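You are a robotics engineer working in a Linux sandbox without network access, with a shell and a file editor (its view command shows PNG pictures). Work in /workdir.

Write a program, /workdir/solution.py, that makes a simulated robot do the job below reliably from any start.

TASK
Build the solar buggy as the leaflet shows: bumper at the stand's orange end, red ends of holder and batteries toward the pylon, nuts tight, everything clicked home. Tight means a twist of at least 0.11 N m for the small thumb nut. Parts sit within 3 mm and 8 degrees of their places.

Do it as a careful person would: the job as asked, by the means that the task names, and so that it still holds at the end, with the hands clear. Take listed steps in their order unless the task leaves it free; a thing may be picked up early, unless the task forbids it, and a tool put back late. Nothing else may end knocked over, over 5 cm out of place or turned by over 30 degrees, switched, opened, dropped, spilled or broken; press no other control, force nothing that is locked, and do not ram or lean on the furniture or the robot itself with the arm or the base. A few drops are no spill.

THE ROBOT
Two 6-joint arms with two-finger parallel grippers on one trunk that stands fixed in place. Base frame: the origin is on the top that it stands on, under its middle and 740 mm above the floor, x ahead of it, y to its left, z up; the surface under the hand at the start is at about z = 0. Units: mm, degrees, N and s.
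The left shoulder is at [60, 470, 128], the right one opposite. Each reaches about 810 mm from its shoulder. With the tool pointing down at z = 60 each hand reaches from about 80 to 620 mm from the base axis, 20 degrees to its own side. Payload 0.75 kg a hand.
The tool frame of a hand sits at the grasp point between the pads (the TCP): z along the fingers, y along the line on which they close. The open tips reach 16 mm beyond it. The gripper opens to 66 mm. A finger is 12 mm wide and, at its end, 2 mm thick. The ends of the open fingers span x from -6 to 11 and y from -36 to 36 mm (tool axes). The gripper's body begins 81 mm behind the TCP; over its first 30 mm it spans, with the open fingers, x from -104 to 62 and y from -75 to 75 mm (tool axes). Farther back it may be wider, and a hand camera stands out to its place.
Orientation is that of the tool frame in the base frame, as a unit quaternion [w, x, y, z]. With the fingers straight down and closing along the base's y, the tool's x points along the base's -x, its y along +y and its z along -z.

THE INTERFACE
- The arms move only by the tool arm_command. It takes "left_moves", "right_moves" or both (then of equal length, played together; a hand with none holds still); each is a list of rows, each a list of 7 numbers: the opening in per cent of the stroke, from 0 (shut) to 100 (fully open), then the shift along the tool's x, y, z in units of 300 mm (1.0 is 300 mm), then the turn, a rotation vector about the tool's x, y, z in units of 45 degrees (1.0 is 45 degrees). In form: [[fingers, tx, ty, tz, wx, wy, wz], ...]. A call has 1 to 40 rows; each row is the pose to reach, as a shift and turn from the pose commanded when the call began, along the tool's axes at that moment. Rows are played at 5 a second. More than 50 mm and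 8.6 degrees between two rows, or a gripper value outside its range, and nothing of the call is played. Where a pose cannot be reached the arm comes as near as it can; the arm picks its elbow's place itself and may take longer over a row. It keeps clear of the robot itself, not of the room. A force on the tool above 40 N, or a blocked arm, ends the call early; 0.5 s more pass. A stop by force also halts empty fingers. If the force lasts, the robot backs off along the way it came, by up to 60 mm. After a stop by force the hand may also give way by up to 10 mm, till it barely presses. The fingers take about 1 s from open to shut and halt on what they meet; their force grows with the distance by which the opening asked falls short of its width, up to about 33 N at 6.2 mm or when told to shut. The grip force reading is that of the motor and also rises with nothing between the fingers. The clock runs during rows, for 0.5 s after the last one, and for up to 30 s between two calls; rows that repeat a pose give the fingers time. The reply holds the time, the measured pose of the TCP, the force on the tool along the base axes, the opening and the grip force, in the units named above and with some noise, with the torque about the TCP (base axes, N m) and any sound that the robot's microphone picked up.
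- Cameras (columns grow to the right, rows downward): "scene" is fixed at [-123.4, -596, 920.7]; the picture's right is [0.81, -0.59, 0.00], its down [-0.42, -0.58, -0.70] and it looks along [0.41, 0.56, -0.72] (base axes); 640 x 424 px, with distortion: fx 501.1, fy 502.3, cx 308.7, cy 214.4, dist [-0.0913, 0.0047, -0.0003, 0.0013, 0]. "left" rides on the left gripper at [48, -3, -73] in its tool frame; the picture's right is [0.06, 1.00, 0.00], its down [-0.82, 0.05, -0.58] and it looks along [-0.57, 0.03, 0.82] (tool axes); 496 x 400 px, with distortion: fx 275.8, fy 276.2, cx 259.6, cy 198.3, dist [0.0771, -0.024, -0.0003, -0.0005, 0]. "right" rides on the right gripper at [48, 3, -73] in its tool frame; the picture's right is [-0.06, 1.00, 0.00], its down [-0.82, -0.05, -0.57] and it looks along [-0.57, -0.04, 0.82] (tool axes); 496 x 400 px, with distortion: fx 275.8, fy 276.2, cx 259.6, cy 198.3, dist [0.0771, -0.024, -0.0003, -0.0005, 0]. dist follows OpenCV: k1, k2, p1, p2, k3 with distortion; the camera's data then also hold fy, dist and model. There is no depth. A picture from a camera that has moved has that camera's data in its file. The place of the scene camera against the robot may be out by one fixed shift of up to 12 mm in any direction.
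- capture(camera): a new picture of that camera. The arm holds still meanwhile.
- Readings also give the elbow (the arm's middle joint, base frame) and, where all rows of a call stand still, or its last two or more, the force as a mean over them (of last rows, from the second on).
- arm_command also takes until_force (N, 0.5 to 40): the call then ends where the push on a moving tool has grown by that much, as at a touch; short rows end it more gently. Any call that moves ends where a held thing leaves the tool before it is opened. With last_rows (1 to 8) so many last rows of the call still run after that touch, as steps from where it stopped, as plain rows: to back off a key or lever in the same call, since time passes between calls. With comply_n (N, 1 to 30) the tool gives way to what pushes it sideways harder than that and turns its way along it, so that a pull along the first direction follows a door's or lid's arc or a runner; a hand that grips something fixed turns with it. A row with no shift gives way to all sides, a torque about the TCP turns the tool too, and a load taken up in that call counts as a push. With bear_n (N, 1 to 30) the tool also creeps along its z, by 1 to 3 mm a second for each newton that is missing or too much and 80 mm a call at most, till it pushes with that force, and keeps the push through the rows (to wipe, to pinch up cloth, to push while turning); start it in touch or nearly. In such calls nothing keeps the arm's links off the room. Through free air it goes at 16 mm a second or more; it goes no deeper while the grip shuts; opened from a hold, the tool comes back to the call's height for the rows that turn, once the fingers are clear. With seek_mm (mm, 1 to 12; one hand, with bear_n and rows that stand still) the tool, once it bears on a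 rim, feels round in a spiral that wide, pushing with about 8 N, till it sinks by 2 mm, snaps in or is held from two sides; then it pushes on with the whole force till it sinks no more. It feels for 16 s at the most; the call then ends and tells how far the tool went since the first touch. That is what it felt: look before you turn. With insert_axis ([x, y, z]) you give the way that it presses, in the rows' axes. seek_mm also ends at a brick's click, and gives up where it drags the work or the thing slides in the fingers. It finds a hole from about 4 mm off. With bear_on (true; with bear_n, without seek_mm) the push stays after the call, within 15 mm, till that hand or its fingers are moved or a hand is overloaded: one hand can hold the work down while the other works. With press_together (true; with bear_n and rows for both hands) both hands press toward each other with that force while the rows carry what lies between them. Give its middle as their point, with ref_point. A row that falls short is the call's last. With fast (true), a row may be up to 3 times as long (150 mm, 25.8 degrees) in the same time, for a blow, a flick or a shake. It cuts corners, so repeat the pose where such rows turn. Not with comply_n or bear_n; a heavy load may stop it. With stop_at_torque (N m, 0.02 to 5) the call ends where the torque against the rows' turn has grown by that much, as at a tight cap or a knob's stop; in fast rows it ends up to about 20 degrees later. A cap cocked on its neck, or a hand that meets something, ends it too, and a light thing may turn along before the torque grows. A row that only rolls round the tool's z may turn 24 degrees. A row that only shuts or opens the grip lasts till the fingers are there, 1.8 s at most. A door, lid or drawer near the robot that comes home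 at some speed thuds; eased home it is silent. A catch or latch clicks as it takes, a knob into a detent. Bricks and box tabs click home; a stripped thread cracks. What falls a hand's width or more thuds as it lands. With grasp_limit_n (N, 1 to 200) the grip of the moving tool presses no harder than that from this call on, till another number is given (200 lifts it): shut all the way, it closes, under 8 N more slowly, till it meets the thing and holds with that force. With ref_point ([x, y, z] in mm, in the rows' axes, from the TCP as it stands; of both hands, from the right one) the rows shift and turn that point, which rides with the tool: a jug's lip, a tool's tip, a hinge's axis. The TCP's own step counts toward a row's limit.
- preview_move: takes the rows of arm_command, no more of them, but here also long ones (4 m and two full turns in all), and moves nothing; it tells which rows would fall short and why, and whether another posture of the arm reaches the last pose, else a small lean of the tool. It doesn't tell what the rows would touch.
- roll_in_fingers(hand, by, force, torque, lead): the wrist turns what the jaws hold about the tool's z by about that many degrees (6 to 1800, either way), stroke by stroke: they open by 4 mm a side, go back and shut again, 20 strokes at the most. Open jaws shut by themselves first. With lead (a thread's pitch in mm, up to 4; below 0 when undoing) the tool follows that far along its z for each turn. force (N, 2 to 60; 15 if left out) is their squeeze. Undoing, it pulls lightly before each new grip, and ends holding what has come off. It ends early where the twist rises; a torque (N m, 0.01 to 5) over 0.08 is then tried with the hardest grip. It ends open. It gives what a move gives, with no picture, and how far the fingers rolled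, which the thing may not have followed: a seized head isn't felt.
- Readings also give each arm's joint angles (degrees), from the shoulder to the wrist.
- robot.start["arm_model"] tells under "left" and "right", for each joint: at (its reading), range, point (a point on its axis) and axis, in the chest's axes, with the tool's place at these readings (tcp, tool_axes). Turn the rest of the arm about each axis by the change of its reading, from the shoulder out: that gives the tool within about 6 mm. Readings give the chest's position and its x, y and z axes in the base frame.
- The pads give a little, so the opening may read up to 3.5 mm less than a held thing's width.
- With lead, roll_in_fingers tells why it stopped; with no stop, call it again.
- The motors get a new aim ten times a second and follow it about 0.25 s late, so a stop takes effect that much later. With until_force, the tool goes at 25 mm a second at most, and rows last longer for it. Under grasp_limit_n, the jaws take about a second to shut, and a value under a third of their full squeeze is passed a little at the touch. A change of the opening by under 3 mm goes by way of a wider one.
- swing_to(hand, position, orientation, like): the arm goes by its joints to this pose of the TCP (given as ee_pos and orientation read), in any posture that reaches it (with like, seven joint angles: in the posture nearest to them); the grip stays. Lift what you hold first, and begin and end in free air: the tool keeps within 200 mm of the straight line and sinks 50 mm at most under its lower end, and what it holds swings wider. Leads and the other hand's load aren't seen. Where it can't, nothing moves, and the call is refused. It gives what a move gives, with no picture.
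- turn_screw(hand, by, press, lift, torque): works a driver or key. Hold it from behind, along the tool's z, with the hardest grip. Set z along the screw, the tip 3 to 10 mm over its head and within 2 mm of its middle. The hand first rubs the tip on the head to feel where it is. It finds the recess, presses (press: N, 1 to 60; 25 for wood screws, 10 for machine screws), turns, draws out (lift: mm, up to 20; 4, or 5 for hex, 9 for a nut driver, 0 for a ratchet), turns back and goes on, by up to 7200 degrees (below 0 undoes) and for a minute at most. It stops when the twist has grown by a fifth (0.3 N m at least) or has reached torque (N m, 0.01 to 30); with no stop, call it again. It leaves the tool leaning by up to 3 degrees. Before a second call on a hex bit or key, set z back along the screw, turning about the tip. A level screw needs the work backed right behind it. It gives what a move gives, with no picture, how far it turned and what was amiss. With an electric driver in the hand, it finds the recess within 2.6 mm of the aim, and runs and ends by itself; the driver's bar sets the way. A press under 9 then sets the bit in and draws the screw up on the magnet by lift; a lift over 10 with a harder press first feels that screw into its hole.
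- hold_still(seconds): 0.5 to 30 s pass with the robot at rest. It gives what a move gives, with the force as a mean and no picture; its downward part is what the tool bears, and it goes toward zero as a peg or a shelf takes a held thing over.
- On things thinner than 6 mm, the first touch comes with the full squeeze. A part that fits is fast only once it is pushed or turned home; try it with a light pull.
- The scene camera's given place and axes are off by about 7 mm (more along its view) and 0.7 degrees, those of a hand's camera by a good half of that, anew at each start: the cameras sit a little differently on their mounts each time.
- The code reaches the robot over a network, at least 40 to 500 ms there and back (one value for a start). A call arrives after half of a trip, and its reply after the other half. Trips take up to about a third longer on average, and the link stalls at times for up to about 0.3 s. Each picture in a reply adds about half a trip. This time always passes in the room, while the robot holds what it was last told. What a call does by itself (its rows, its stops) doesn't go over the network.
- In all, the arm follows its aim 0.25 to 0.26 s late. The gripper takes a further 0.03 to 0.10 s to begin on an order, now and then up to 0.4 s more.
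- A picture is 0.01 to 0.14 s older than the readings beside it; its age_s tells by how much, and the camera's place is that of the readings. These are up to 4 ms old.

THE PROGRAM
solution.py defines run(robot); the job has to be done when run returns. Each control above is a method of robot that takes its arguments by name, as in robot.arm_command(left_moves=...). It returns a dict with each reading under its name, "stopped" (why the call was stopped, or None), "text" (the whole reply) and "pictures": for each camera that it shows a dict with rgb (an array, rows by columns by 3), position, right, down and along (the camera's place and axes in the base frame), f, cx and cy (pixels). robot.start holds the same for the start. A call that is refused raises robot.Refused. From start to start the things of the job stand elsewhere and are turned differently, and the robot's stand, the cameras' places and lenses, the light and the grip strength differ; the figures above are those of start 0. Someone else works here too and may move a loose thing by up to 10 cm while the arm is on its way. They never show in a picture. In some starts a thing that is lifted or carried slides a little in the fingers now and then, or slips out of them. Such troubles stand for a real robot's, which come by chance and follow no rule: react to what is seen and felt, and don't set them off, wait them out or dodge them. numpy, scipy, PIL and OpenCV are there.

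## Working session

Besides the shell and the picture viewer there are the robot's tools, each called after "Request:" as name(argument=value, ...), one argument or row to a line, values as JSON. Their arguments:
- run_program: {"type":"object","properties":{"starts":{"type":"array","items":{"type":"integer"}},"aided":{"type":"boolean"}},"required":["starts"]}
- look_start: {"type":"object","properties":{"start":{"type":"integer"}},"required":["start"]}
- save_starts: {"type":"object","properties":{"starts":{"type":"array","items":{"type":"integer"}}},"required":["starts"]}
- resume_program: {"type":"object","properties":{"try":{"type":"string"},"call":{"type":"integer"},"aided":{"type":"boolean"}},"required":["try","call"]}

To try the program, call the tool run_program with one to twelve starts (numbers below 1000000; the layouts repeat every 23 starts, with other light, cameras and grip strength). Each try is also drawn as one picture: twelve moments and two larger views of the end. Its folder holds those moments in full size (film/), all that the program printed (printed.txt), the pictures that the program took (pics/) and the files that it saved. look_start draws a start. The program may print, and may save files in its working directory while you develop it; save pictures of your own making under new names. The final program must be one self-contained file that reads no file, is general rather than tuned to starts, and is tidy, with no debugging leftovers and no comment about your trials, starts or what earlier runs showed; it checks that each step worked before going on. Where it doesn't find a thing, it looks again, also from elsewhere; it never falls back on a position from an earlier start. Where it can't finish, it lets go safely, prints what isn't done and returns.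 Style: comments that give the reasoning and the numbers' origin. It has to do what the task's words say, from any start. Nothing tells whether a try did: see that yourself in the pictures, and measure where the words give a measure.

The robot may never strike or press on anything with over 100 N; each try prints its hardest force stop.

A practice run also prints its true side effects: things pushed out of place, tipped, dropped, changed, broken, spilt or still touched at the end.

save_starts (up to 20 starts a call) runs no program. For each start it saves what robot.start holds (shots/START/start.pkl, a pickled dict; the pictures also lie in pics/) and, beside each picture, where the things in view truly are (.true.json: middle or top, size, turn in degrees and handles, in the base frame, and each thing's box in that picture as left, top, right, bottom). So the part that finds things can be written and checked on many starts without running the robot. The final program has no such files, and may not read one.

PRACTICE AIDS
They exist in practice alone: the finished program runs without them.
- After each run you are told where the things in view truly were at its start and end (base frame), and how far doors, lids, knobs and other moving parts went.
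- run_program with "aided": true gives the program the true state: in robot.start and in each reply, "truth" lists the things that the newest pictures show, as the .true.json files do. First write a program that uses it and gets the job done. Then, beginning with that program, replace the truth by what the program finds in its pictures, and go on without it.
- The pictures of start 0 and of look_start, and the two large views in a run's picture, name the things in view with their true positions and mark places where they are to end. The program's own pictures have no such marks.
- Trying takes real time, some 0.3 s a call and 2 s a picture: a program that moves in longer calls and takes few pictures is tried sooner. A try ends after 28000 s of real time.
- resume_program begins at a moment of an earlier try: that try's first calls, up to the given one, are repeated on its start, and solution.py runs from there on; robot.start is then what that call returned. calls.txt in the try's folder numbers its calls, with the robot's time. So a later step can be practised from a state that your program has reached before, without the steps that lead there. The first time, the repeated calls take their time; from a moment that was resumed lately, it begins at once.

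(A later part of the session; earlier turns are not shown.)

```bash
cd /workdir && cat src/f_world.py src/h_table.py
```

```text
# --------------------------------------------------------------------- world
# Where things lie and how the arms are out of true is worked out together, from
# all pictures that show things at rest.

FLAT = [0, 1, 5]  # the parts of a twist that are free on the table: x, y and heading
SHOT_SPREAD = spread(1.0, 0.3)  # what is left of an arm's error once it is calibrated


class Thing:
    """Something of a kind at a pose in the base frame; rest is how it lies on the table."""

    def __init__(self, kind, t, rest=None):
        self.kind, self.solid, self.pose, self.rest = kind, kind.solid, t, rest or kind.rests[0]

    def centre(self):
        return apply(self.pose, self.solid.middle)


def level_spread(t, mm, degrees, height=1.5, lean=0.5):
    """Covariance of the twist of a thing at t that is free mainly along the table."""
    turned = carry_twist(pose(axes=t[:3, :3]))
    return turned @ spread([mm, mm, height], [lean, lean, degrees]) @ turned.T


class Shot:
    """A hand camera's picture, with the joint angles that it was taken at."""

    def __init__(self, arm, q, gap, picture):
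        self.arm, self.q, self.gap = arm, q, gap
        self.view = View(picture, arm.gains, inverse(arm.mount), gap)
        self.twist = np.zeros(6)
        self.sightings = []

    def tool(self):
        return twisted(self.arm.tool(self.q), self.twist)

    def camera(self):
        return self.tool() @ self.arm.mount

    def project(self, points):
        """Pixels of points in the base frame, and which of them are in view."""
        seen = apply(inverse(self.camera()), points)
        pixels = self.view.pixels(seen)
        return pixels, self.view.is_free(pixels) & (np.abs(seen[..., :2]).max(-1) < 1.1 * seen[..., 2])

    def share_in_view(self, thing):
        corners = apply(thing.pose, (thing.solid.corners + 0.2 * thing.solid.middle) / 1.2)
        return self.project(corners)[1].mean()

    def scene(self, things, near=None):
        """The things as seen from this camera; with near, only those in line with that one."""
        to_camera = inverse(self.camera())

        def overlaps(a, b):
            to_a, to_b = apply(to_camera, a.centre()), apply(to_camera, b.centre())
            sizes = a.solid.radius / np.linalg.norm(to_a) + b.solid.radius / np.linalg.norm(to_b)
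            return a is not b and angle_between(to_a, to_b) * DEG < 1.2 * sizes
        return [(thing.solid, to_camera @ thing.pose) for thing in things if near is None or overlaps(thing, near)]

    def covered(self, things, margin=2):
        """Mask of the pixels that these things take up."""
        mask = np.zeros_like(self.view.free)
        for solid, t in self.scene(things):
            for corners in apply(t, solid.corners).reshape(-1, 8, 3):
                if corners[:, 2].min() > 10:
                    cv2.fillConvexPoly(mask, cv2.convexHull(self.view.pixels(corners).round().astype(np.int32)), 1)
        return cv2.dilate(mask, np.ones((2 * margin + 1,) * 2, np.uint8)) > 0

    def on_plane(self, pixels, z):
        """Where the pixels' rays meet the level plane at z, and the area there that each covers."""
        camera, rays = self.camera(), self.view.rays(pixels)
        down = np.maximum(-(rays @ camera[2, :3]), 0.05)
        reach = (camera[2, 3] - z) / down
        return apply(camera, rays * reach[:, None]), (reach / self.view.focal[0]) ** 2 * rays[:, 2] ** 3 / down

    def window(self, solid, t, margin=3, most=900):
        """An even sample of the free pixels around a solid."""
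        corners = self.view.pixels(apply(t, solid.corners))
        low = np.maximum(corners.min(0) - margin, 0).astype(int)
        high = np.minimum(corners.max(0) + margin, self.view.free.shape[::-1]).astype(int)
        step = max(1, math.ceil(math.sqrt(np.prod(np.maximum(high - low, 0)) / most)))
        v, u = (k.ravel() for k in np.mgrid[low[1]:max(high[1], low[1]):step, low[0]:max(high[0], low[0]):step])
        free = self.view.free[v, u] > 0
        return u[free], v[free]

    def colour_match(self, kind, t, others=()):
        """How well the kind's paints at t (in the camera) cover the pixels of their colours, 0 to 1."""
        u, v = self.window(kind.solid, t, 4)
        if not len(u):
            return 0.0
        _, paint, _, owner = cast([(kind.solid, t), *others], self.view.rays(np.c_[u, v]))
        both = either = 0
        for name in kind.colours:
            drawn, seen = (owner == 0) & (paint == PAINT_INDEX[name]), self.view.matches(name)[v, u] & (owner <= 0)
            both, either = both + (drawn & seen).sum(), either + (drawn | seen).sum()
        return both / (either + 1)

    def sight(self, thing, others, mm=3.0, degrees=3.0):
        """Fits a thing that lies within some mm and degrees of its pose."""
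        t, scene = inverse(self.camera()) @ thing.pose, self.scene(others, thing)
        reach = min(1.5 + 2 * mm * self.view.focal[0] / np.linalg.norm(apply(t, thing.solid.middle)), 16)
        found = fit(self.view, thing.solid, t, level_spread(thing.pose, mm, degrees), reach, scene)
        found.likeness = found.quality * self.colour_match(thing.kind, found.pose, scene) ** 0.5
        return found


@functools.lru_cache(None)
def key_face(kind, rest):
    """Middle and area of the key paint as seen from straight above."""
    corners, step = apply(rest.pose, kind.solid.corners), max(0.5, kind.solid.radius / 40)
    x, y = np.meshgrid(*(np.arange(corners[:, k].min() + step / 2, corners[:, k].max(), step) for k in (0, 1)))
    eye = np.array([0, 0, 5000.0])
    rays = unit(np.c_[x.ravel(), y.ravel(), 0 * x.ravel()] - eye)
    depth, paint, _ = kind.solid.cast(apply(inverse(rest.pose), eye), rays @ rest.pose[:3, :3])
    keyed = np.isfinite(depth) & (paint == PAINT_INDEX[rest.key])
    return (eye + rays[keyed] * depth[keyed, None]).mean(0), keyed.sum() * step ** 2


def on_the_table(point):
    """The part of the table that the arms can reach."""
    return 30 < point[0] < 740 and abs(point[1]) < 620


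def guesses(shot, kind, rest, mask, within=on_the_table):
    """For each patch in a mask of the key paint: (overlap, thing) for poses that would cover it, best first."""
    joined = cv2.morphologyEx(mask.astype(np.uint8), cv2.MORPH_CLOSE, np.ones((3, 3), np.uint8))
    count, labels, stats, _ = cv2.connectedComponentsWithStats(joined)
    middle, area = key_face(kind, rest)
    to_camera = inverse(shot.camera())
    for label in range(1, count):
        if stats[label, 4] < 8:
            continue
        v, u = np.nonzero(labels == label)
        thinning = 1 + len(u) // 500
        points, cover = shot.on_plane(np.c_[u, v][::thinning], middle[2])
        centre = cover @ points / cover.sum()
        if not 0.3 < cover.sum() * thinning / area < 3 + 60 * middle[2] / area or not within(centre):
            continue
        if kind.solid.radius > 55:
            x, y = np.linalg.eigh(np.cov(points[:, :2].T, aweights=cover))[1][:, 1]
            yaws = math.degrees(math.atan2(y, x)) + np.arange(0, rest.symmetry, 90 if kind is AXLE else 180)
        else:
            yaws = np.arange(0, rest.symmetry or 1, 18)
        found = []
        for yaw in yaws:
            t = on_table(*centre[:2], yaw) @ shift(-middle[0], -middle[1]) @ rest.pose
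            overlap = 0
            for _ in range(4 if kind.solid.radius > 100 else 2):
                u, v = shot.window(kind.solid, to_camera @ t, 6, 500)
                if not len(u):
                    break
                depth, paint, _, _ = cast([(kind.solid, to_camera @ t)], shot.view.rays(np.c_[u, v]))
                drawn = np.isfinite(depth) & (paint == PAINT_INDEX[rest.key])
                if not drawn.any():
                    break
                overlap = (drawn & mask[v, u]).sum() / (drawn | (labels[v, u] == label)).sum()
                there, cover = shot.on_plane(np.c_[u, v][drawn], centre[2])
                t = shift(*centre - cover @ there / cover.sum()) @ t
            found.append((overlap * (0.5 + shot.colour_match(kind, to_camera @ t)) / 1.5, Thing(kind, t, rest)))
        yield sorted(found, key=lambda pair: -pair[0])


def laid_down(thing, t):
    """The thing at the pose on the table that is nearest to t."""
    level = t @ inverse(thing.rest.pose)
    return Thing(thing.kind, on_table(level[0, 3], level[1, 3], heading(level)) @ thing.rest.pose, thing.rest)


def adjust(arms, shots, rounds=4):
    """Least squares over the arms' errors, the sighted things' places and each picture's own small error."""
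    shots = [shot for shot in shots if shot.sightings]
    things = list(dict.fromkeys(thing for shot in shots for thing, _ in shot.sightings))
    first_thing = 18 * len(arms)
    size = first_thing + 3 * len(things)
    for round_number in range(rounds):
        stiffness = np.r_[np.tile(Arm.ERROR_SIZES ** -2.0, len(arms)), np.tile([1e-4, 1e-4, 1.0], len(things))]
        normal, pull = np.diag(stiffness), np.zeros(size)
        pull[:first_thing] = -stiffness[:first_thing] * np.concatenate([arm.errors for arm in arms])
        eliminated = []
        for shot in shots:
            tool, arm_rows = shot.tool(), shot.arm.error_rows(shot.q)
            own = np.linalg.inv(SHOT_SPREAD)
            own_pull, mixed = -own @ shot.twist, np.zeros((6, size))
            for thing, found in shot.sightings:
                expected = inverse(tool @ shot.arm.mount) @ thing.pose
                seen = thing.kind.nearest_twin(found.pose, expected)
                change = carry_twist(inverse(found.pose) @ seen)
                weight = np.linalg.inv(change @ np.linalg.inv(found.information + 1e-6 * np.eye(6)) @ change.T + spread(0.15, 0.1))
                miss = twist_between(expected, seen)
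                if round_number:
                    weight /= 1 + miss @ weight @ miss / 12
                by_tool, rows = -carry_twist(inverse(tool) @ thing.pose), np.zeros((6, size))
                rows[:, 18 * arms.index(shot.arm):][:, :18] = by_tool @ arm_rows
                rows[:, first_thing + 3 * things.index(thing):][:, :3] = carry_twist(thing.rest.pose)[:, FLAT]
                normal += rows.T @ weight @ rows
                pull += rows.T @ weight @ miss
                own += by_tool.T @ weight @ by_tool
                own_pull += by_tool.T @ weight @ miss
                mixed += by_tool.T @ weight @ rows
            eliminated.append(np.linalg.solve(own, np.c_[own_pull, mixed]))
            pull -= mixed.T @ eliminated[-1][:, 0]
            normal -= mixed.T @ eliminated[-1][:, 1:]
        step = np.linalg.solve(normal, pull)
        for k, arm in enumerate(arms):
            arm.errors = arm.errors + step[18 * k:][:18]
        for k, thing in enumerate(things):
            x, y, yaw = step[first_thing + 3 * k:][:3]
            thing.pose = thing.pose @ inverse(thing.rest.pose) @ on_table(x, y, yaw / DEG) @ thing.rest.pose
        for shot, solved in zip(shots, eliminated):
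            shot.twist = shot.twist + solved[:, 0] - solved[:, 1:] @ step


def find_landmark(shots, kind):
    """Finds the stand or the chassis while the arms' errors are still unknown; notes the sightings."""
    sightings = []
    for shot in shots:
        for options in guesses(shot, kind, kind.rests[0], shot.view.matches(kind.rests[0].key)):
            if options[0][0] > 0.45:
                found = max((fit_from_afar(shot.view, kind.solid, inverse(shot.camera()) @ thing.pose, spread(10, 3), 12)
                             for _, thing in options), key=lambda f: f.quality)
                if found.quality > 0.55:
                    sightings.append((shot, found))
    if not sightings:
        return None
    shot, best = max(sightings, key=lambda pair: pair[1].quality ** 3 * pair[1].runs)
    thing = laid_down(Thing(kind, np.eye(4)), shot.camera() @ best.pose)
    for shot, found in sightings:
        off = twist_between(thing.pose, shot.camera() @ found.pose)
        if np.linalg.norm(off[:3]) < 90 and abs(off[5]) < 25 * DEG:
            shot.sightings.append((thing, found))
    return thing


def clear_views(shots, thing, others, most):
    """The pictures that show the thing best: near, whole and not hidden behind the others."""
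    ranked = []
    for shot in shots:
        share = shot.share_in_view(thing)
        if share > 0.3:
            middle = apply(inverse(shot.camera()), thing.centre())
            distance = np.linalg.norm(middle)
            hidden = cast(shot.scene(others, thing), unit(middle)[None])[0][0] < distance - thing.solid.radius
            if distance < 600 and not hidden:
                ranked.append((share ** 2 / distance, shot))
    return [shot for _, shot in sorted(ranked, key=lambda pair: -pair[0])[:most]]


def find(shots, kind, known, rests, within=on_the_table):
    """Candidates for a part among what the known things don't explain: (likeness, thing), best first."""
    seeds = []
    for shot in shots:
        ignored = shot.covered(known)
        for rest in rests:
            # A black part in a shadow stands out only by being darker still.
            for paint in (rest.key, "shaded black") if rest.key == "black" else (rest.key,):
                for options in guesses(shot, kind, rest, shot.view.matches(paint) & ~ignored, within):
                    seeds += [(overlap * shot.share_in_view(thing), shot, thing) for overlap, thing in options[:3] if overlap > 0.2]
    candidates, tried = [], []
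    for _, shot, thing in sorted(seeds, key=lambda seed: -seed[0]):
        def close(other, mm, degrees):
            off = twist_between(thing.pose, kind.nearest_twin(other.pose, thing.pose))
            return np.linalg.norm(off[:3]) < mm and np.linalg.norm(off[3:]) < degrees * DEG
        if sum(close(other, 15, 360) for other in tried) >= 6 or len(tried) >= 30 or any(
                close(other, 8, 25) and likeness > 0.6 for likeness, other in candidates):
            continue
        tried.append(thing)
        found = shot.sight(thing, known, 3, 12)
        if found.likeness > 0.3:
            thing = laid_down(thing, shot.camera() @ found.pose)
            views = [other for other in clear_views(shots, thing, known, 5) if other is not shot][:4]
            likenesses = [found.likeness] + [other.sight(thing, known, 4, 4).likeness for other in views]
            # Shadows or fingers may spoil a view or two.
            candidates.append((np.mean(sorted(likenesses)[-3:]) * (1 - 0.15 / len(likenesses)), thing))
    distinct = []
    for likeness, thing in sorted(candidates, key=lambda pair: -pair[0]):
        if all(np.linalg.norm(other.centre() - thing.centre()) > min(kind.solid.high - kind.solid.low) for _, other in distinct):
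            distinct.append((likeness, thing))
    return distinct


def resight(shots, things, others, mm):
    """Notes the things' sightings afresh in the pictures that show them best."""
    for thing in things:
        for shot in shots:
            shot.sightings = [pair for pair in shot.sightings if pair[0] is not thing]
        large = thing.solid.radius > 100
        for shot in clear_views(shots, thing, others, 16 if large else 7):
            found = shot.sight(thing, others, mm, 1 if large else 3)
            if found.quality > 0.5 and found.runs >= (60 if large else 10):
                shot.sightings.append((thing, found))


# ----------------------------------------------------------------- obstacles

GRID = 3.0
GRID_X, GRID_Y = np.meshgrid(np.arange(30, 800, GRID), np.arange(-700, 760, GRID), indexing="ij")


def votes(shots, masks, points):
    """In how many pictures each point falls on the mask."""
    count = np.zeros(len(points))
    for shot, mask in zip(shots, masks):
        pixels, in_view = shot.project(points)
        count += in_view & View.lies_on(mask, pixels)
    return count


def find_leaflets(shots):
    """A leaflet stands where the table looks warm, like paper; its sheet leans back from the front edge."""
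    floor = np.stack([GRID_X, GRID_Y, 0 * GRID_X], -1)
    warmth, total = 0 * GRID_X, 0 * GRID_X + 1e-9
    for shot in shots:
        pixels, in_view = shot.project(floor)
        light, a, b = shot.view.read(cv2.GaussianBlur(shot.view.features, (0, 0), 1.0), pixels).transpose(2, 0, 1)
        weight = (in_view & (light > 60) & (np.hypot(a, b) < 0.14 * light)) / ((floor - shot.camera()[:3, 3]) ** 2).sum(-1)
        warmth, total = warmth + weight * (0.34 * a + 0.94 * b) / (light + 12), total + weight
    # Paper's warmth is about 0.04 and the table's 0.
    foot = cv2.morphologyEx(np.uint8(warmth > 0.022 * total), cv2.MORPH_OPEN, np.ones((3, 3)))
    _, labels, stats, _ = cv2.connectedComponentsWithStats(cv2.morphologyEx(foot, cv2.MORPH_CLOSE, np.ones((3, 3))))
    leaflets = []
    for label in np.flatnonzero(stats[1:, 4] * GRID ** 2 > 12000) + 1:
        cells = np.c_[GRID_X[labels == label], GRID_Y[labels == label]]
        # The front edge is the line facing the robot with most cells right behind it and fewest before it.
        options = []
        for yaw in np.arange(-8, 8.1, 0.5):
            depth = cells @ spin("z", yaw)[:2, 0]
            options += [(((depth >= front) & (depth < front + 15)).sum() - 2 * ((depth < front) & (depth > front - 15)).sum(), yaw, front)
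                        for front in depth.min() + np.arange(0, 90, 1.5)]
        _, yaw, front = max(options)
        depth, side = (cells @ spin("z", yaw)[:2, :2]).T
        ends = np.percentile(side[(depth > front) & (depth < front + 60)], [0.5, 99.5])
        if front > 400:
            leaflets.append(Thing(leaflet(ends[1] - ends[0] + 6), spin("z", yaw) @ shift(front - 1.5, ends.mean())))
    return leaflets


def clutter(shots, known):
    """Heights of whatever else stands on the table: all that no picture shows to be bare table or air."""
    covers = [shot.covered(known, 3) for shot in shots]
    bare = [cv2.erode(shot.view.matches("table").astype(np.uint8), np.ones((3, 3))) for shot in shots]
    solid = [~(shot.view.matches("table") | cover) for shot, cover in zip(shots, covers)]
    heights, cells = np.zeros(GRID_X.size), np.arange(GRID_X.size)
    for z in range(2, 90, 6):
        points = np.c_[GRID_X.ravel()[cells], GRID_Y.ravel()[cells], 0 * cells + z]
        cells = cells[(votes(shots, bare, points) == 0) & (votes(shots, solid, points) >= 2)]
        heights[cells] = z + 4
    heights = heights.reshape(GRID_X.shape).astype(np.float32)
    # Shadows at the foot of known things aren't clutter.
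    cells = np.c_[GRID_X[heights > 0], GRID_Y[heights > 0], 0 * GRID_X[heights > 0] + 3]
    nearest = np.min([thing.solid.distance(apply(inverse(thing.pose), cells)) for thing in known], 0)
    heights[heights > 0] *= nearest > 6
    return cv2.morphologyEx(heights, cv2.MORPH_OPEN, np.ones((2, 2)))


# ----------------------------------------------------------------- the table

# Hand poses for a look at the whole table: x, y to the arm's own side, z, heading and tilt.
SURVEY = ((260, 400, 240, 0, 5), (130, 210, 250, 0, 5), (270, 200, 250, 0, 5), (400, 230, 250, 0, 5),
          (490, 330, 240, 0, -8), (420, 380, 240, 70, 0), (420, 300, 230, -80, 5), (380, 150, 210, -90, 5),
          (230, 170, 230, -90, 5), (300, 90, 190, -150, 0), (200, 330, 220, -100, 10))
PARK = (250, 400, 240, 0, 0)
LIKELY = 0.3  # the likeness from which a candidate is taken to be the part


class Lost(Exception):
    """The job can't go on."""


def hand_pose(arm, x, y, z, yaw, tilt):
    return on_table(x, arm.side * y, arm.side * yaw, z) @ spin("y", tilt) @ DOWN


class Table:
    """Knows where everything is, and takes the hands about between the things."""

    def __init__(self, robot):
        self.robot = robot
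        self.arms = [Arm(robot, name) for name in ("left", "right")]
        self.stand = self.buggy = None
        self.leaflets, self.loose, self.layers = [], [], Room.layered(0 * GRID_X)
        self.busy = None

    def things(self, *without):
        return [thing for thing in [self.stand, self.buggy] + self.leaflets + self.loose if thing and thing not in without]

    def room(self, *without):
        return Room(self.things(*without) + [ROBOT], self.layers)

    def picture(self, arm):
        return self.robot.capture(camera=arm.name)["pictures"][arm.name]

    def look(self, arm, gap=0.0):
        return Shot(arm, arm.q, max(arm.gap, gap), self.picture(arm))

    def survey(self):
        """Looks at the whole table, calibrates cameras and arms on what it sees, and charts the parts."""
        shots = []
        for arm in self.arms:
            arm.take(self.robot.hold_still(seconds=0.5))
            arm.glide(arm.solve(hand_pose(arm, *PARK)))
        for arm in self.arms:
            taken = []
            for view in SURVEY:
                arm.glide(arm.solve(hand_pose(arm, *view)))
                taken.append((arm.q, self.picture(arm)))
            arm.glide(arm.solve(hand_pose(arm, *PARK)))
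            arm.gains, arm.mount, _ = calibrate_camera([picture for _, picture in taken], arm.mount, arm.gap)
            shots += [Shot(arm, q, arm.gap, picture) for q, picture in taken]
        self.chart(shots)

    def chart(self, shots):
        self.stand, chassis = (find_landmark(shots, kind) for kind in (STAND, CHASSIS))
        if not self.stand or not chassis:
            raise Lost("the stand or the chassis is nowhere to be seen")
        self.loose = [chassis]
        adjust(self.arms, shots, 6)
        resight(shots, self.things(), self.things(), 3)
        adjust(self.arms, shots)
        self.leaflets = find_leaflets(shots)
        for kind in PARTS[1:]:
            for _ in range(kind.count):
                for likeness, thing in find(shots, kind, self.things(), kind.rests[:1])[:1]:
                    if likeness > LIKELY:
                        self.loose.append(thing)
                        resight(shots, [thing], self.things(), 4)
                        adjust(self.arms, shots, 3)
        resight(shots, [self.stand] + self.loose, self.things(), 2)
        adjust(self.arms, shots)
        self.leaflets = find_leaflets(shots)
        self.heights = clutter(shots, self.things())
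        self.layers = Room.layered(self.heights)

    def use(self, arm):
        """One arm works at a time; the other waits at its own side."""
        if self.busy not in (None, arm):
            self.travel(self.busy, hand_pose(self.busy, *PARK))
        self.busy = arm

    def travel(self, arm, target, load=np.zeros((0, 3))):
        """Takes the hand, with a load given as points in the tool frame, to the target by a clear way."""
        goal, room, hand = arm.solve(target), self.room(), hand_points(round(arm.opening))[::3]
        if arm.margin(goal) < -3:
            raise Trouble("a pose is beyond the %s arm's reach" % arm.name)
        points, extra = np.vstack([hand[:, :3], load]), np.r_[hand[:, 3], np.zeros(len(load))]

        def clearance(q):
            there = apply(arm.tool(q), points)
            return (np.minimum(room.distances(there, extra + 25), there[:, 2]) - extra).min()
        ends = [(arm.tool(q)[:3, 3], clearance(q) - 1) for q in (arm.q, goal)]

        def shortfall(way):
            """By how much the way comes closer to anything than 20 mm, or than its ends do nearby."""
            worst = 0.0
            for a, b in zip([arm.q] + way, way):
                for share in np.linspace(0, 1, 2 + int(np.abs(b - a) @ [450, 450, 400, 200, 250, 100] / 25)):
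                    q = a + (b - a) * share
                    wanted = min(20, *(clear + 0.25 * np.linalg.norm(arm.tool(q)[:3, 3] - end) for end, clear in ends))
                    worst = max(worst, wanted - clearance(q))
            return worst
        raised, high = np.array([0, -6, 0, 0, 0, 0]) * DEG, arm.solve(hand_pose(arm, 270, 230, 250, 0, 0))
        best = None
        for via, (up, down) in itertools.product((0, 1), ((0, 0), (1, 1), (2, 2), (4, 1), (1, 4), (4, 4))):
            middle = [np.r_[high[:5], (arm.q[5] + goal[5]) / 2]] * via
            way = [arm.q + up * raised] * (up > 0) + middle + [goal + down * raised] * (down > 0) + [goal]
            best = min(best or (np.inf, way), (shortfall(way), way), key=lambda pair: pair[0])
            if best[0] <= 0:
                break
        note("travel", len(best[1]), best[0])  # dev
        if best[0] > 12:
            raise Trouble("there is no clear way for the %s arm" % arm.name)
        for q in best[1]:
            if arm.glide(q, rest=2 if q is goal else 0)["stopped"]:
                raise Trouble("the %s arm was stopped on its way" % arm.name)
```

```bash
cd /workdir && cat src/g_plan.py src/i_build.py
```

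```text
# ------------------------------------------------------------------ the job
# The leaflet's steps in their order. Seats are poses in the chassis's frame.

class Step:
    """lead_in: how far above its seat a part is clear of what it goes onto. way: the direction it goes in."""

    def __init__(self, kind, seat, lead_in, way=(0, 0, -1)):
        self.kind, self.seat, self.lead_in, self.way = kind, seat, lead_in, np.array(way, float)

    def backed(self, distance):
        return pose(-distance * self.way) @ self.seat


PANEL_SEAT = DECK + 36
CRADLE = DECK + 61
STEPS = [
    Step(CHASSIS, np.eye(4), 6.5),
    *(Step(AXLE, shift(x, 0, 9.5 - 21.7), 12.5) for x in (FRONT_AXLE, REAR_AXLE)),
    *(Step(KEEPER, shift(x, 0, 16), 4.5) for x in (FRONT_AXLE, REAR_AXLE)),
    Step(BUMPER, shift(BUMPER_PEGS, 0, DECK), 8.5),
    Step(SWITCH, shift(SWITCH_POCKET, 0, DECK), 4),
    Step(HOLDER, shift(BAY, 0, DECK), 7),
    *(Step(BATTERY, shift(BAY, y, DECK + 1.8), 15.5) for y in (15, -15)),
    *(Step(SPACER, shift(BAY + x, 0, DECK), POST_TOP - DECK) for x in (POST, -POST)),
    Step(PANEL, shift(BAY, 0, PANEL_SEAT), POST_TOP - PANEL_SEAT),
    *(Step(NUT, shift(BAY + x, 0, POST_TOP), 0) for x in (POST, -POST)),
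    Step(PYLON, shift(PYLON_POCKET, 0, DECK), 6.5),
    Step(MOTOR, shift(PYLON_POCKET - 2.2, 0, CRADLE), 6),
    Step(CLIP, shift(PYLON_POCKET, 0, CRADLE - 2), 17),
    Step(PROPELLER, shift(PYLON_POCKET - 19, 0, CRADLE + 7.5) @ spin("y", -90), 7, way=(1, 0, 0)),
]


class Pinch:
    """Two faces to hold a part by: their middle, the heading of the line between them, and their distance."""

    def __init__(self, middle, yaw, width, cost=0.0, frame=np.eye(4), reaches=(9, 6, 4, 2)):
        self.frame, self.width, self.cost, self.reaches = frame @ pose(middle) @ spin("z", yaw - 90), width, cost, reaches


def all_round(middle, width, cost=0.0, **options):
    return [Pinch(middle, yaw, width, cost, **options) for yaw in range(0, 180, 15)]


PINCHES = {
    CHASSIS: [Pinch((BAY + x, 0, 5), 90, 58, abs(x) / 20, reaches=(4, 3, 2)) for x in (0, -20, 20)]
    + [Pinch((BAY, y, 7.5), 90, 2.6, 6, reaches=(3.5,)) for y in (27.7, -27.7)],
    AXLE: [Pinch((0, 0, 21.7), 0, 10.2, 0, AXLE.rolled(a), reaches=(5, 4, 3)) for a in range(0, 180, 15)],
    KEEPER: [Pinch((0, 0, 5), 0, 24, reaches=(4, 3, 2)), Pinch((0, 0, 5), 90, 56, 3, reaches=(4, 3, 2))],
    BUMPER: [Pinch((0, 0, 9), 90, 56), Pinch((0, 0, 8), 0, 14)],
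    SWITCH: [Pinch((0, 0, 10), 90, 22), Pinch((0, 0, 10), 0, 12)],
    HOLDER: [Pinch((x, 0, 5.5), 90, 15, reaches=(3, 2)) for x in (17.5, -17.5)]
    + [Pinch((x, 0, 4.5), 90, 50, 3, reaches=(3, 2)) for x in (18, -18)]
    + [Pinch((0, y, 9), 0, 59, 3, reaches=(6, 4)) for y in (15, -15)],
    BATTERY: [Pinch((0, 0, 7.1), 90, 14.2, 0, BATTERY.rolled(a), reaches=(5, 4, 3)) for a in range(0, 180, 15)]
    + [Pinch((0, 0, 7.1), 0, 49, 3, reaches=(5, 4))],
    SPACER: all_round((0, 0, 27), 14),
    PANEL: [Pinch((x, 0, 1), 90, 56, abs(x) / 10, reaches=(5, 3, 1)) for x in (0, -15, 15)],
    NUT: all_round((0, 0, 6), 21, reaches=(4, 3)),
    PYLON: [Pinch((0, 0, 63), 90, 27.6, reaches=(9, 6)), Pinch((0, 0, 63), 0, 31.6, reaches=(9, 6))],
    MOTOR: [Pinch((2.2, 0, 7.5), 90, 20, reaches=(5, 4, 3))],
    CLIP: [Pinch((0, 0, 13), 90, 28.2), Pinch((0, 0, 14), 0, 12.6, 2)],
    PROPELLER: all_round((0, 0, 10), 16, reaches=(3, 2)),
}


# ------------------------------------------------------------------ planning

PAD_X = 3.6  # the middle of a fingertip along the tool's x
HOVER = 55.0  # from this far back the camera sees a part whole and the fingers are clear of it
ROBOT = Thing(Kind("robot", rod("z", (0, 0), (0, 45), 62, "grey") + rod("z", (0, 0), (45, 800), 30, "grey") + mirrored(
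    rod("z", (60, 470), (0, 30), 125, "black") + rod("z", (60, 470), (30, 200), 70, "black"), "y"), "black", 360), np.eye(4))


def surface_points(x, y, z, step):
    grid = np.stack(np.meshgrid(*(np.linspace(a, b, 2 + int((b - a) / step)) for a, b in (x, y, z)), indexing="ij"), -1)
    inner = np.zeros(grid.shape[:3], bool)
    inner[1:-1, 1:-1, 1:-1] = True
    return grid[~inner]


@functools.lru_cache(None)
def hand_points(opening):
    """Points on the hand as rows of x, y, z and the extra room that each is given."""
    rows, table = [], np.array(FINGER[::-1], float)
    for z in [16, 13, 10, 7, 4, 0, -4, -8, -12, -16, -20, -26, -32, -39, -46, -54, -62, -70, -78]:
        x0, x1, thick = (np.interp(z, table[:, 0], table[:, k]) for k in (1, 2, 3))
        ring = surface_points((x0, x1), (opening / 2, opening / 2 + thick), (z, z), 3.5 if z > -21 else 7)
        rows += [np.c_[np.unique(ring, axis=0) * [1, side, 1], np.full(len(ring) // 2, np.interp(z, (-60, 0), (3, 0)))]
                 for side in (-1, 1)]
    camera, body, housing, wrist = (((28, 68), (-25, 25), (-90, -62)), ((-104, 62), (-75, 75), (-111, -81)),
                                    ((-125, 55), (-50, 50), (-165, -111)), ((-50, 50), (-50, 50), (-250, -165)))
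    for block, step in ((camera, 8), (body, 16), (housing, 25), (wrist, 35)):
        points = surface_points(*block, step)
        rows.append(np.c_[points, np.full(len(points), step / 3)])
    return np.concatenate(rows)


class Room:
    """Tells how near points come to the things and the clutter on the table."""

    def __init__(self, things, layers):
        self.things, self.layers, self._openings = things, layers, {}

    @staticmethod
    def layered(heights):
        """For each 6 mm of height: how far it is to the nearest clutter that rises above it."""
        return np.array([(np.minimum(cv2.distanceTransform(np.uint8(heights <= z), cv2.DIST_L2, 5), 99) - 0.5) * GRID
                         for z in range(0, 102, 6)])

    def distances(self, points, enough):
        """Each point's distance from the nearest obstacle, up to enough."""
        cells = ((points - [GRID_X[0, 0] - GRID / 2, GRID_Y[0, 0] - GRID / 2, 0]) / [GRID, GRID, 6]).astype(int)
        i, j, k = np.clip(cells, 0, np.array(self.layers.shape)[[1, 2, 0]] - 1).T
        least = np.minimum(self.layers[k, i, j], enough)
        low, high, farthest = points.min(0), points.max(0), np.max(enough)
        for thing in self.things:
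            centre = thing.centre()
            if np.linalg.norm(centre - np.clip(centre, low, high)) < thing.solid.radius + farthest:
                local = apply(inverse(thing.pose), points)
                near = np.maximum(local - thing.solid.high, thing.solid.low - local).max(1) < least
                if near.any():
                    least[near] = np.minimum(least[near], thing.solid.distance(local[near]))
        return least

    def hand_clearance(self, tool, opening, enough):
        hand = hand_points(round(opening))
        points, extra = apply(tool, hand[:, :3]), hand[:, 3]
        if (points[:, 2] - extra).min() < 0.9:
            return -9.0
        return (self.distances(points, extra + enough) - extra).min()

    def widest_opening(self, tool, width):
        """The opening that leaves the fingers most room between the part and its neighbours, and that room."""
        key = width, (np.r_[tool[:3, 3] * 3, tool[:3, 1:3].ravel() * 100].round() + 0).tobytes()
        if key not in self._openings:
            best = (-9.0, width)
            for play in sorted({min(play, (STROKE - width) / 2) for play in (1.9, 2.8, 4, 6)}):
                clear = min(self.hand_clearance(tool, width + 2 * play, 4), play - 0.5)
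                if clear < max(best[0], -1):
                    break
                best = clear, width + 2 * play
            self._openings[key] = best[::-1]
        return self._openings[key]


class Grasp:
    """A pose of the tool in the part's frame."""

    def __init__(self, kind, pinch, t, cost):
        self.kind, self.pinch, self.width, self.pose, self.cost = kind, pinch, pinch.width, t, cost

    def fits(self):
        """Whether the hand is clear of the part itself."""
        hand, solid = hand_points(round(self.width + 3)), self.kind.solid
        points = apply(self.pose, hand[:, :3])
        near = np.maximum(points - solid.high, solid.low - points).max(1) < 10
        return not near.any() or (solid.distance(points[near]) - hand[near, 3]).min() > 0.3


@functools.lru_cache(None)
def grasps(kind):
    """All ways to put the fingers on the part's pinches."""
    return [Grasp(kind, pinch, pinch.frame @ spin("y", roll) @ DOWN @ spin("z", flip) @ shift(-PAD_X, 0, reach - 16),
                  pinch.cost + 0.4 * (pinch.reaches[0] - reach))
            for pinch in PINCHES[kind] for roll in range(-180, 180, 10) for flip in (0, 180) for reach in pinch.reaches]


def awkwardness(arm, tools, widths):
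    """A cost for each tool pose from its lean and the joints' limits; inf where it's out of the question."""
    cost = np.full(tools.shape[:-2], np.inf)
    lean = np.degrees(np.arccos(np.clip(-tools[..., 2, 2], -1, 1)))
    tips = (tools[..., 2, 3] + 16 * tools[..., 2, 2] + PAD_X * tools[..., 2, 0] - 5 * np.abs(tools[..., 2, 0])
            - (widths / 2 + 4) * np.abs(tools[..., 2, 1]))
    chosen = (lean < 56) & (tips > 0.9)
    margin = np.minimum(*(arm.margin(arm.roughly(tools[chosen] @ shift(z=-back))) for back in (0, HOVER)))
    cost[chosen] = np.where(margin > 0, (lean[chosen] / 15) ** 2 + 12 / (np.abs(margin) + 4), np.inf)
    return cost


class Stance:
    """An arm with its hand round a part at t: the opening to use, and a cost."""

    def __init__(self, arm, grasp, t, opening, cost):
        self.arm, self.grasp, self.part, self.opening, self.cost = arm, grasp, t, opening, cost


def stance(arm, grasp, t, room, way_out=(0, 0, 45)):
    """Checks a grasp on a part at t, which comes or goes by the shift way_out. None where it won't do."""
    tool = t @ grasp.pose
    cost = awkwardness(arm, tool[None], grasp.width)[0]
    if np.isinf(cost) or arm.margin(arm.roughly(pose(way_out) @ tool)) < 0 or not grasp.fits:
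        return None
    opening, clear = room.widest_opening(tool, grasp.width)
    if clear < 0.5 or any(room.hand_clearance(other, opening, 1) < 0.5 for other in (tool @ shift(z=-HOVER), pose(way_out) @ tool)):
        return None
    return Stance(arm, grasp, t, opening, cost + 6 / (clear + 0.5) - 1.3)


class Planner:
    """Chooses arm and grasp for a step, with a stop on the table where no one grasp serves both ends."""

    def __init__(self, arms, step, frame, room):
        self.arms, self.step, self.kind, self.room = arms, step, step.kind, room
        rolls = [self.kind.rolled(a) for a in range(0, 360, 15)] if self.kind.axis else [np.eye(4)]
        self.seats = np.array([frame @ step.seat @ twin @ roll for twin in self.kind.twins for roll in rolls])
        self.grasps = grasps(self.kind)
        self.poses, self.widths, self.costs = (np.array([getattr(grasp, name) for grasp in self.grasps])
                                               for name in ("pose", "width", "cost"))
        self.seat_costs = self.bounds(self.seats[:, None])
        self._ends = {}

    def bounds(self, t):
        """The least that each arm's grasps can cost on a part at t."""
        return np.array([awkwardness(arm, t @ self.poses, self.widths) for arm in self.arms])

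    def end(self, a, k):
        """The best stance for seating the part with arm a and grasp k."""
        if (a, k) not in self._ends:
            best = None
            for seat in np.argsort(self.seat_costs[a, :, k], kind="stable")[:8]:
                if self.seat_costs[a, seat, k] < (best.cost - 0.2 if best else np.inf):
                    option = stance(self.arms[a], self.grasps[k], self.seats[seat], self.room, -self.step.way * (self.step.lead_in + 25))
                    best = option if option and (not best or option.cost < best.cost) else best
            self._ends[a, k] = best
        return self._ends[a, k]

    def cheapest(self, bounds, check, count=1, tries=300):
        """Checks arms and grasps in the order of their bounds; gives the best (cost, ...) that check returns."""
        found = []
        for index in np.argsort(bounds, axis=None, kind="stable"):
            a, k = np.unravel_index(index, bounds.shape)
            if not tries or bounds[a, k] >= (found[count - 1][0] - 0.3 if len(found) >= count else np.inf):
                break
            if self.grasps[k].fits:
                tries, result = tries - 1, check(a, k)
                found = sorted(found + [result], key=lambda entry: entry[0]) if result else found
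        return found[:count]

    def direct(self, t):
        """(cost, stance at the start, stance at the seat) for a part at t, or None."""
        def check(a, k):
            end = self.end(a, k)
            start = end and stance(self.arms[a], self.grasps[k], t, self.room)
            return start and (self.costs[k] + start.cost + 2 * end.cost, start, end)
        return next(iter(self.cheapest(self.costs + self.bounds(t) + 2 * self.seat_costs.min(1), check)), None)

    def free_spots(self):
        """Places on the table with room for the part, and a cost that is lower where there is more."""
        spots = np.array([(x, y, 0) for x in range(110, 500, 20) for y in range(-360, 361, 20)], float)
        room = np.min([self.room.distances(spots + [0, 0, z], 200.0) for z in (3, 14, 35)], 0)
        spare = room - np.linalg.norm((self.kind.solid.high - self.kind.solid.low)[:2]) / 2 * (0.4 if self.kind is CHASSIS else 1)
        return spots[spare > 10], 60 / np.minimum(spare[spare > 10], 50)

    def stopover(self, t, rest):
        """(cost, stance at the start, stance on the table) that leaves the part lying in rest, well placed to go on."""
        level = np.array([on_table(0, 0, yaw) @ rest.pose for yaw in range(0, 360, 30)])
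        lying = (np.degrees(np.arccos(np.clip(-(rest.pose @ self.poses)[:, 2, 2], -1, 1))) / 15) ** 2
        lying[np.isinf(np.min([self.bounds(shift(330, y) @ level[j]).min(0) for y in (250, -250) for j in (0, 3)], 0))] = np.inf

        def first(a, k):
            start = stance(self.arms[a], self.grasps[k], t, self.room)
            return start and (self.costs[k] + start.cost + lying[k], start, lying[k])

        def last(a, k):
            end = self.end(a, k)
            return end and (self.costs[k] + 2 * end.cost + lying[k], end, lying[k])
        legs = [self.cheapest(self.costs + self.bounds(t) + lying, first, 10)]
        if rest is self.kind.rests[0]:
            legs.append(self.cheapest(self.costs + 2 * self.seat_costs.min(1) + lying, last, 10))
        spots, crowding = self.free_spots()
        if not all(legs) or not len(spots):
            return None
        places = np.array([pose(spot) for spot in spots])[:, None] @ level
        costs = [np.array([cost - lean + awkwardness(leg.arm, places @ leg.grasp.pose, leg.grasp.width) for cost, leg, lean in options])
                 for options in legs]
        bounds = sum(cost.min(0) for cost in costs) + crowding[:, None]
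        outline = apply(pose(self.kind.solid.middle), surface_points(*np.outer(self.kind.solid.high - self.kind.solid.low, [-0.5, 0.5]), 12))
        for index in np.argsort(bounds, axis=None, kind="stable")[:150]:
            i, j = np.unravel_index(index, bounds.shape)
            if np.isfinite(bounds[i, j]) and self.room.distances(apply(places[i, j], outline), 8.0).min() > 7:
                chosen = [options[cost[:, i, j].argmin()][1] for options, cost in zip(legs, costs)]
                there = [stance(leg.arm, leg.grasp, places[i, j], self.room) for leg in chosen]
                if all(there):
                    return bounds[i, j], chosen[0], there[0]
        return None


# ------------------------------------------------------------------ building

STOPOVER_COST = 8.0
BARE_STAND = Kind("stand", moved(STAND.pieces, shift(z=-STAND_TOP)), "wood orange", 360, raised=STAND_TOP)


class Load:
    """A part in the fingers, with its pose in the tool frame."""

    def __init__(self, arm, grasp, t):
        self.arm, self.grasp, self.kind, self.pose = arm, grasp, grasp.kind, t
        solid = self.kind.solid
        self.outline = surface_points(*zip(solid.low, solid.high), 15)

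    def points(self):
        return apply(self.pose, self.outline)


class Builder(Table):
    def __init__(self, robot):
        super().__init__(robot)
        self.built = []

    def frame(self):
        return self.buggy.pose if self.buggy else self.stand.pose @ shift(z=STAND_TOP)

    def plan(self, step):
        """The cheapest way on: (thing, stance at the start, stance at the end, whether that end is the seat)."""
        options = []
        for thing in self.loose:
            if thing.kind is step.kind:
                planner = Planner(self.arms, step, self.frame(), self.room(thing))
                direct = planner.direct(thing.pose)
                options += [(*direct, thing, True)] if direct else []
                if not direct or direct[0] > 2 * STOPOVER_COST:
                    stop = planner.stopover(thing.pose, step.kind.rests[0])
                    options += [(stop[0] + STOPOVER_COST, *stop[1:], thing, False)] if stop else []
        if not options:
            raise Lost("no way to bring the %s to its place" % step.kind.name)
        cost, start, end, thing, final = min(options, key=lambda option: option[0])
        note("plan", step.kind.name, start.arm.name, final, cost, thing.pose[:2, 3], start.opening, end.opening, np.degrees(np.arccos(-np.array([(s.part @ s.grasp.pose)[2, 2] for s in (start, end)]))), start.grasp.pose[:3, 3])  # dev
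        return thing, start, end, final

    def pick(self, thing, start):
        arm, grasp = start.arm, start.grasp
        self.use(arm)
        arm.opening = start.opening
        self.travel(arm, start.part @ grasp.pose @ shift(z=-HOVER))
        for back in (HOVER, 22):
            shot = self.look(arm)
            found = shot.sight(thing, self.things(), 2, 3)
            seen = shot.camera() @ found.pose
            note("hover", found.quality, found.likeness, found.runs, (seen - thing.pose)[:3, 3], shot=shot, thing=thing.pose)  # dev
            if found.likeness < LIKELY:
                raise Trouble("the %s isn't where it was" % thing.kind.name)
            thing.pose = laid_down(thing, seen).pose
            part = pose(seen[:3, 3], thing.pose[:3, :3])
            if back == HOVER:
                arm.line(part @ grasp.pose @ shift(z=-22), 10)
        target = part @ grasp.pose
        arm.settle(target @ shift(z=-22), target[:3, 2], within=0.6)
        arm.line(target, 5)
        note("at grasp", twist_between(target, arm.tool())[:3])  # dev
        arm.grip(0)
        held = inverse(arm.tool()) @ part
        note("shut", arm.gap, grasp.width, twist_between(target, arm.tool())[:3])  # dev
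        if not grasp.width - 5 < arm.gap < grasp.width + 2:
            raise Trouble("the fingers missed the %s" % thing.kind.name)
        self.loose.remove(thing)
        load = Load(arm, grasp, shift(y=-apply(held, grasp.pinch.frame[:3, 3])[1]) @ held)
        arm.line(shift(z=45) @ arm.tool(), 12)
        self.inspect(load, self.look(arm, grasp.width), self.things())
        return load

    def inspect(self, load, shot, others):
        """Measures how the part sits in the fingers."""
        to_camera = inverse(load.arm.mount)
        pinched = carry_twist(inverse(shift(PAD_X, 0, 12)) @ load.pose)
        covariance = pinched @ spread([0.8, 0.5, 0.8], [0.7, 1.5, 0.7]) @ pinched.T
        found = fit(shot.view, load.kind.solid, to_camera @ load.pose, covariance, 5, shot.scene(others))
        seen = load.arm.mount @ found.pose
        change = twist_between(shift(PAD_X, 0, 12), seen @ inverse(load.pose) @ shift(PAD_X, 0, 12))
        note("in hand", found.quality, found.runs, change[:3], change[3:] / DEG, shot=shot, held=load.pose)  # dev
        load.pose = seen
        return found

    def put_down(self, load, end):
        arm = load.arm
        target = end.part @ inverse(load.pose)
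        self.travel(arm, shift(z=45) @ target, load.points())
        arm.line(shift(z=5) @ target, 12)
        arm.line(target, 2.5, touching=True)
        note("put down", twist_between(target, arm.tool())[:3])  # dev
        thing = laid_down(Thing(load.kind, np.eye(4)), arm.tool() @ load.pose)
        self.let_go(arm, end.opening)
        self.loose.append(thing)

    def let_go(self, arm, opening):
        was = arm.tool()
        arm.grip(opening)
        note("opened", twist_between(was, arm.tool())[:3], arm.gap)  # dev
        arm.line(was @ shift(z=-HOVER), 10)

    def aim(self, step, load, seat):
        """Takes a picture of both the part and what it goes onto; gives the tool's pose for a seated part."""
        arm = load.arm
        shot = self.look(arm, load.grasp.width)
        base = self.buggy or Thing(BARE_STAND, self.frame())
        self.inspect(load, shot, self.things())
        held = Thing(load.kind, shot.tool() @ load.pose)
        found = shot.sight(base, [held] + self.things(None if self.buggy else self.stand), 1.5, 0.7)
        frame = shot.camera() @ found.pose
        change = twist_between(base.pose, frame)
        note("base", found.quality, found.runs, change[:3], change[3:] / DEG, frame=frame)  # dev
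        return load.kind.nearest_twin(frame @ step.seat, seat) @ inverse(load.pose)

    def seat(self, step, load, end):
        arm, way = load.arm, self.frame()[:3, :3] @ step.way
        target = end.part @ inverse(load.pose)

        def backed(distance):
            return pose(-distance * way) @ target
        self.travel(arm, backed(step.lead_in + 25), load.points())
        if step.kind is CHASSIS:
            arm.line(pose(-50 * np.sign(self.frame()[0, 1]) * self.frame()[:3, 1]) @ backed(step.lead_in + 25))
            target = self.aim(step, load, end.part)
            arm.line(backed(step.lead_in + 25))
            arm.settle(backed(step.lead_in + 3), way)
        else:
            target = self.aim(step, load, end.part)
            for _ in range(3):
                arm.settle(backed(step.lead_in + 3), way)
                target = self.aim(step, load, end.part)
                off = arm.tool()[:3, 3] - target[:3, 3]
                note("off", off, twist_between(target, arm.tool())[3:] / DEG)  # dev
                if np.linalg.norm(off - (off @ way) * way) < 0.5:
                    break
        arm.line(target, 2.5, touching=True)
        note("down", arm.tool()[:3, 3] - target[:3, 3], arm.force)  # dev
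        if step.kind is NUT:
            pass
        else:
            arm.bear(12, 12)
            note("pressed", arm.tool()[:3, 3] - target[:3, 3], arm.force, arm.gap)  # dev
        self.let_go(arm, end.opening)
        self.add(step)
        shot = self.look(arm)
        found = shot.sight(self.buggy, self.things(), 1.5, 0.7)
        frame = shot.camera() @ found.pose
        part = Thing(step.kind, frame @ step.seat)
        own = fit(shot.view, part.solid, found.pose @ step.seat, spread(2, 3), 5, [])
        change = twist_between(found.pose @ step.seat, own.pose)
        note("seated", found.quality, own.quality, change[:3], change[3:] / DEG, shot=shot, frame=frame)  # dev
        self.buggy.pose = laid_down(self.buggy, frame).pose

    def add(self, step):
        self.built.append(step)
        pieces = [piece for done in self.built for piece in moved(done.kind.pieces, done.seat)]
        self.buggy = Thing(Kind("buggy", pieces, "teal", 360, raised=STAND_TOP), self.frame())

    def perform(self, step):
        for _ in range(3):
            thing, start, end, final = self.plan(step)
            load = self.pick(thing, start)
            if final:
                return self.seat(step, load, end)
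            self.put_down(load, end)
```

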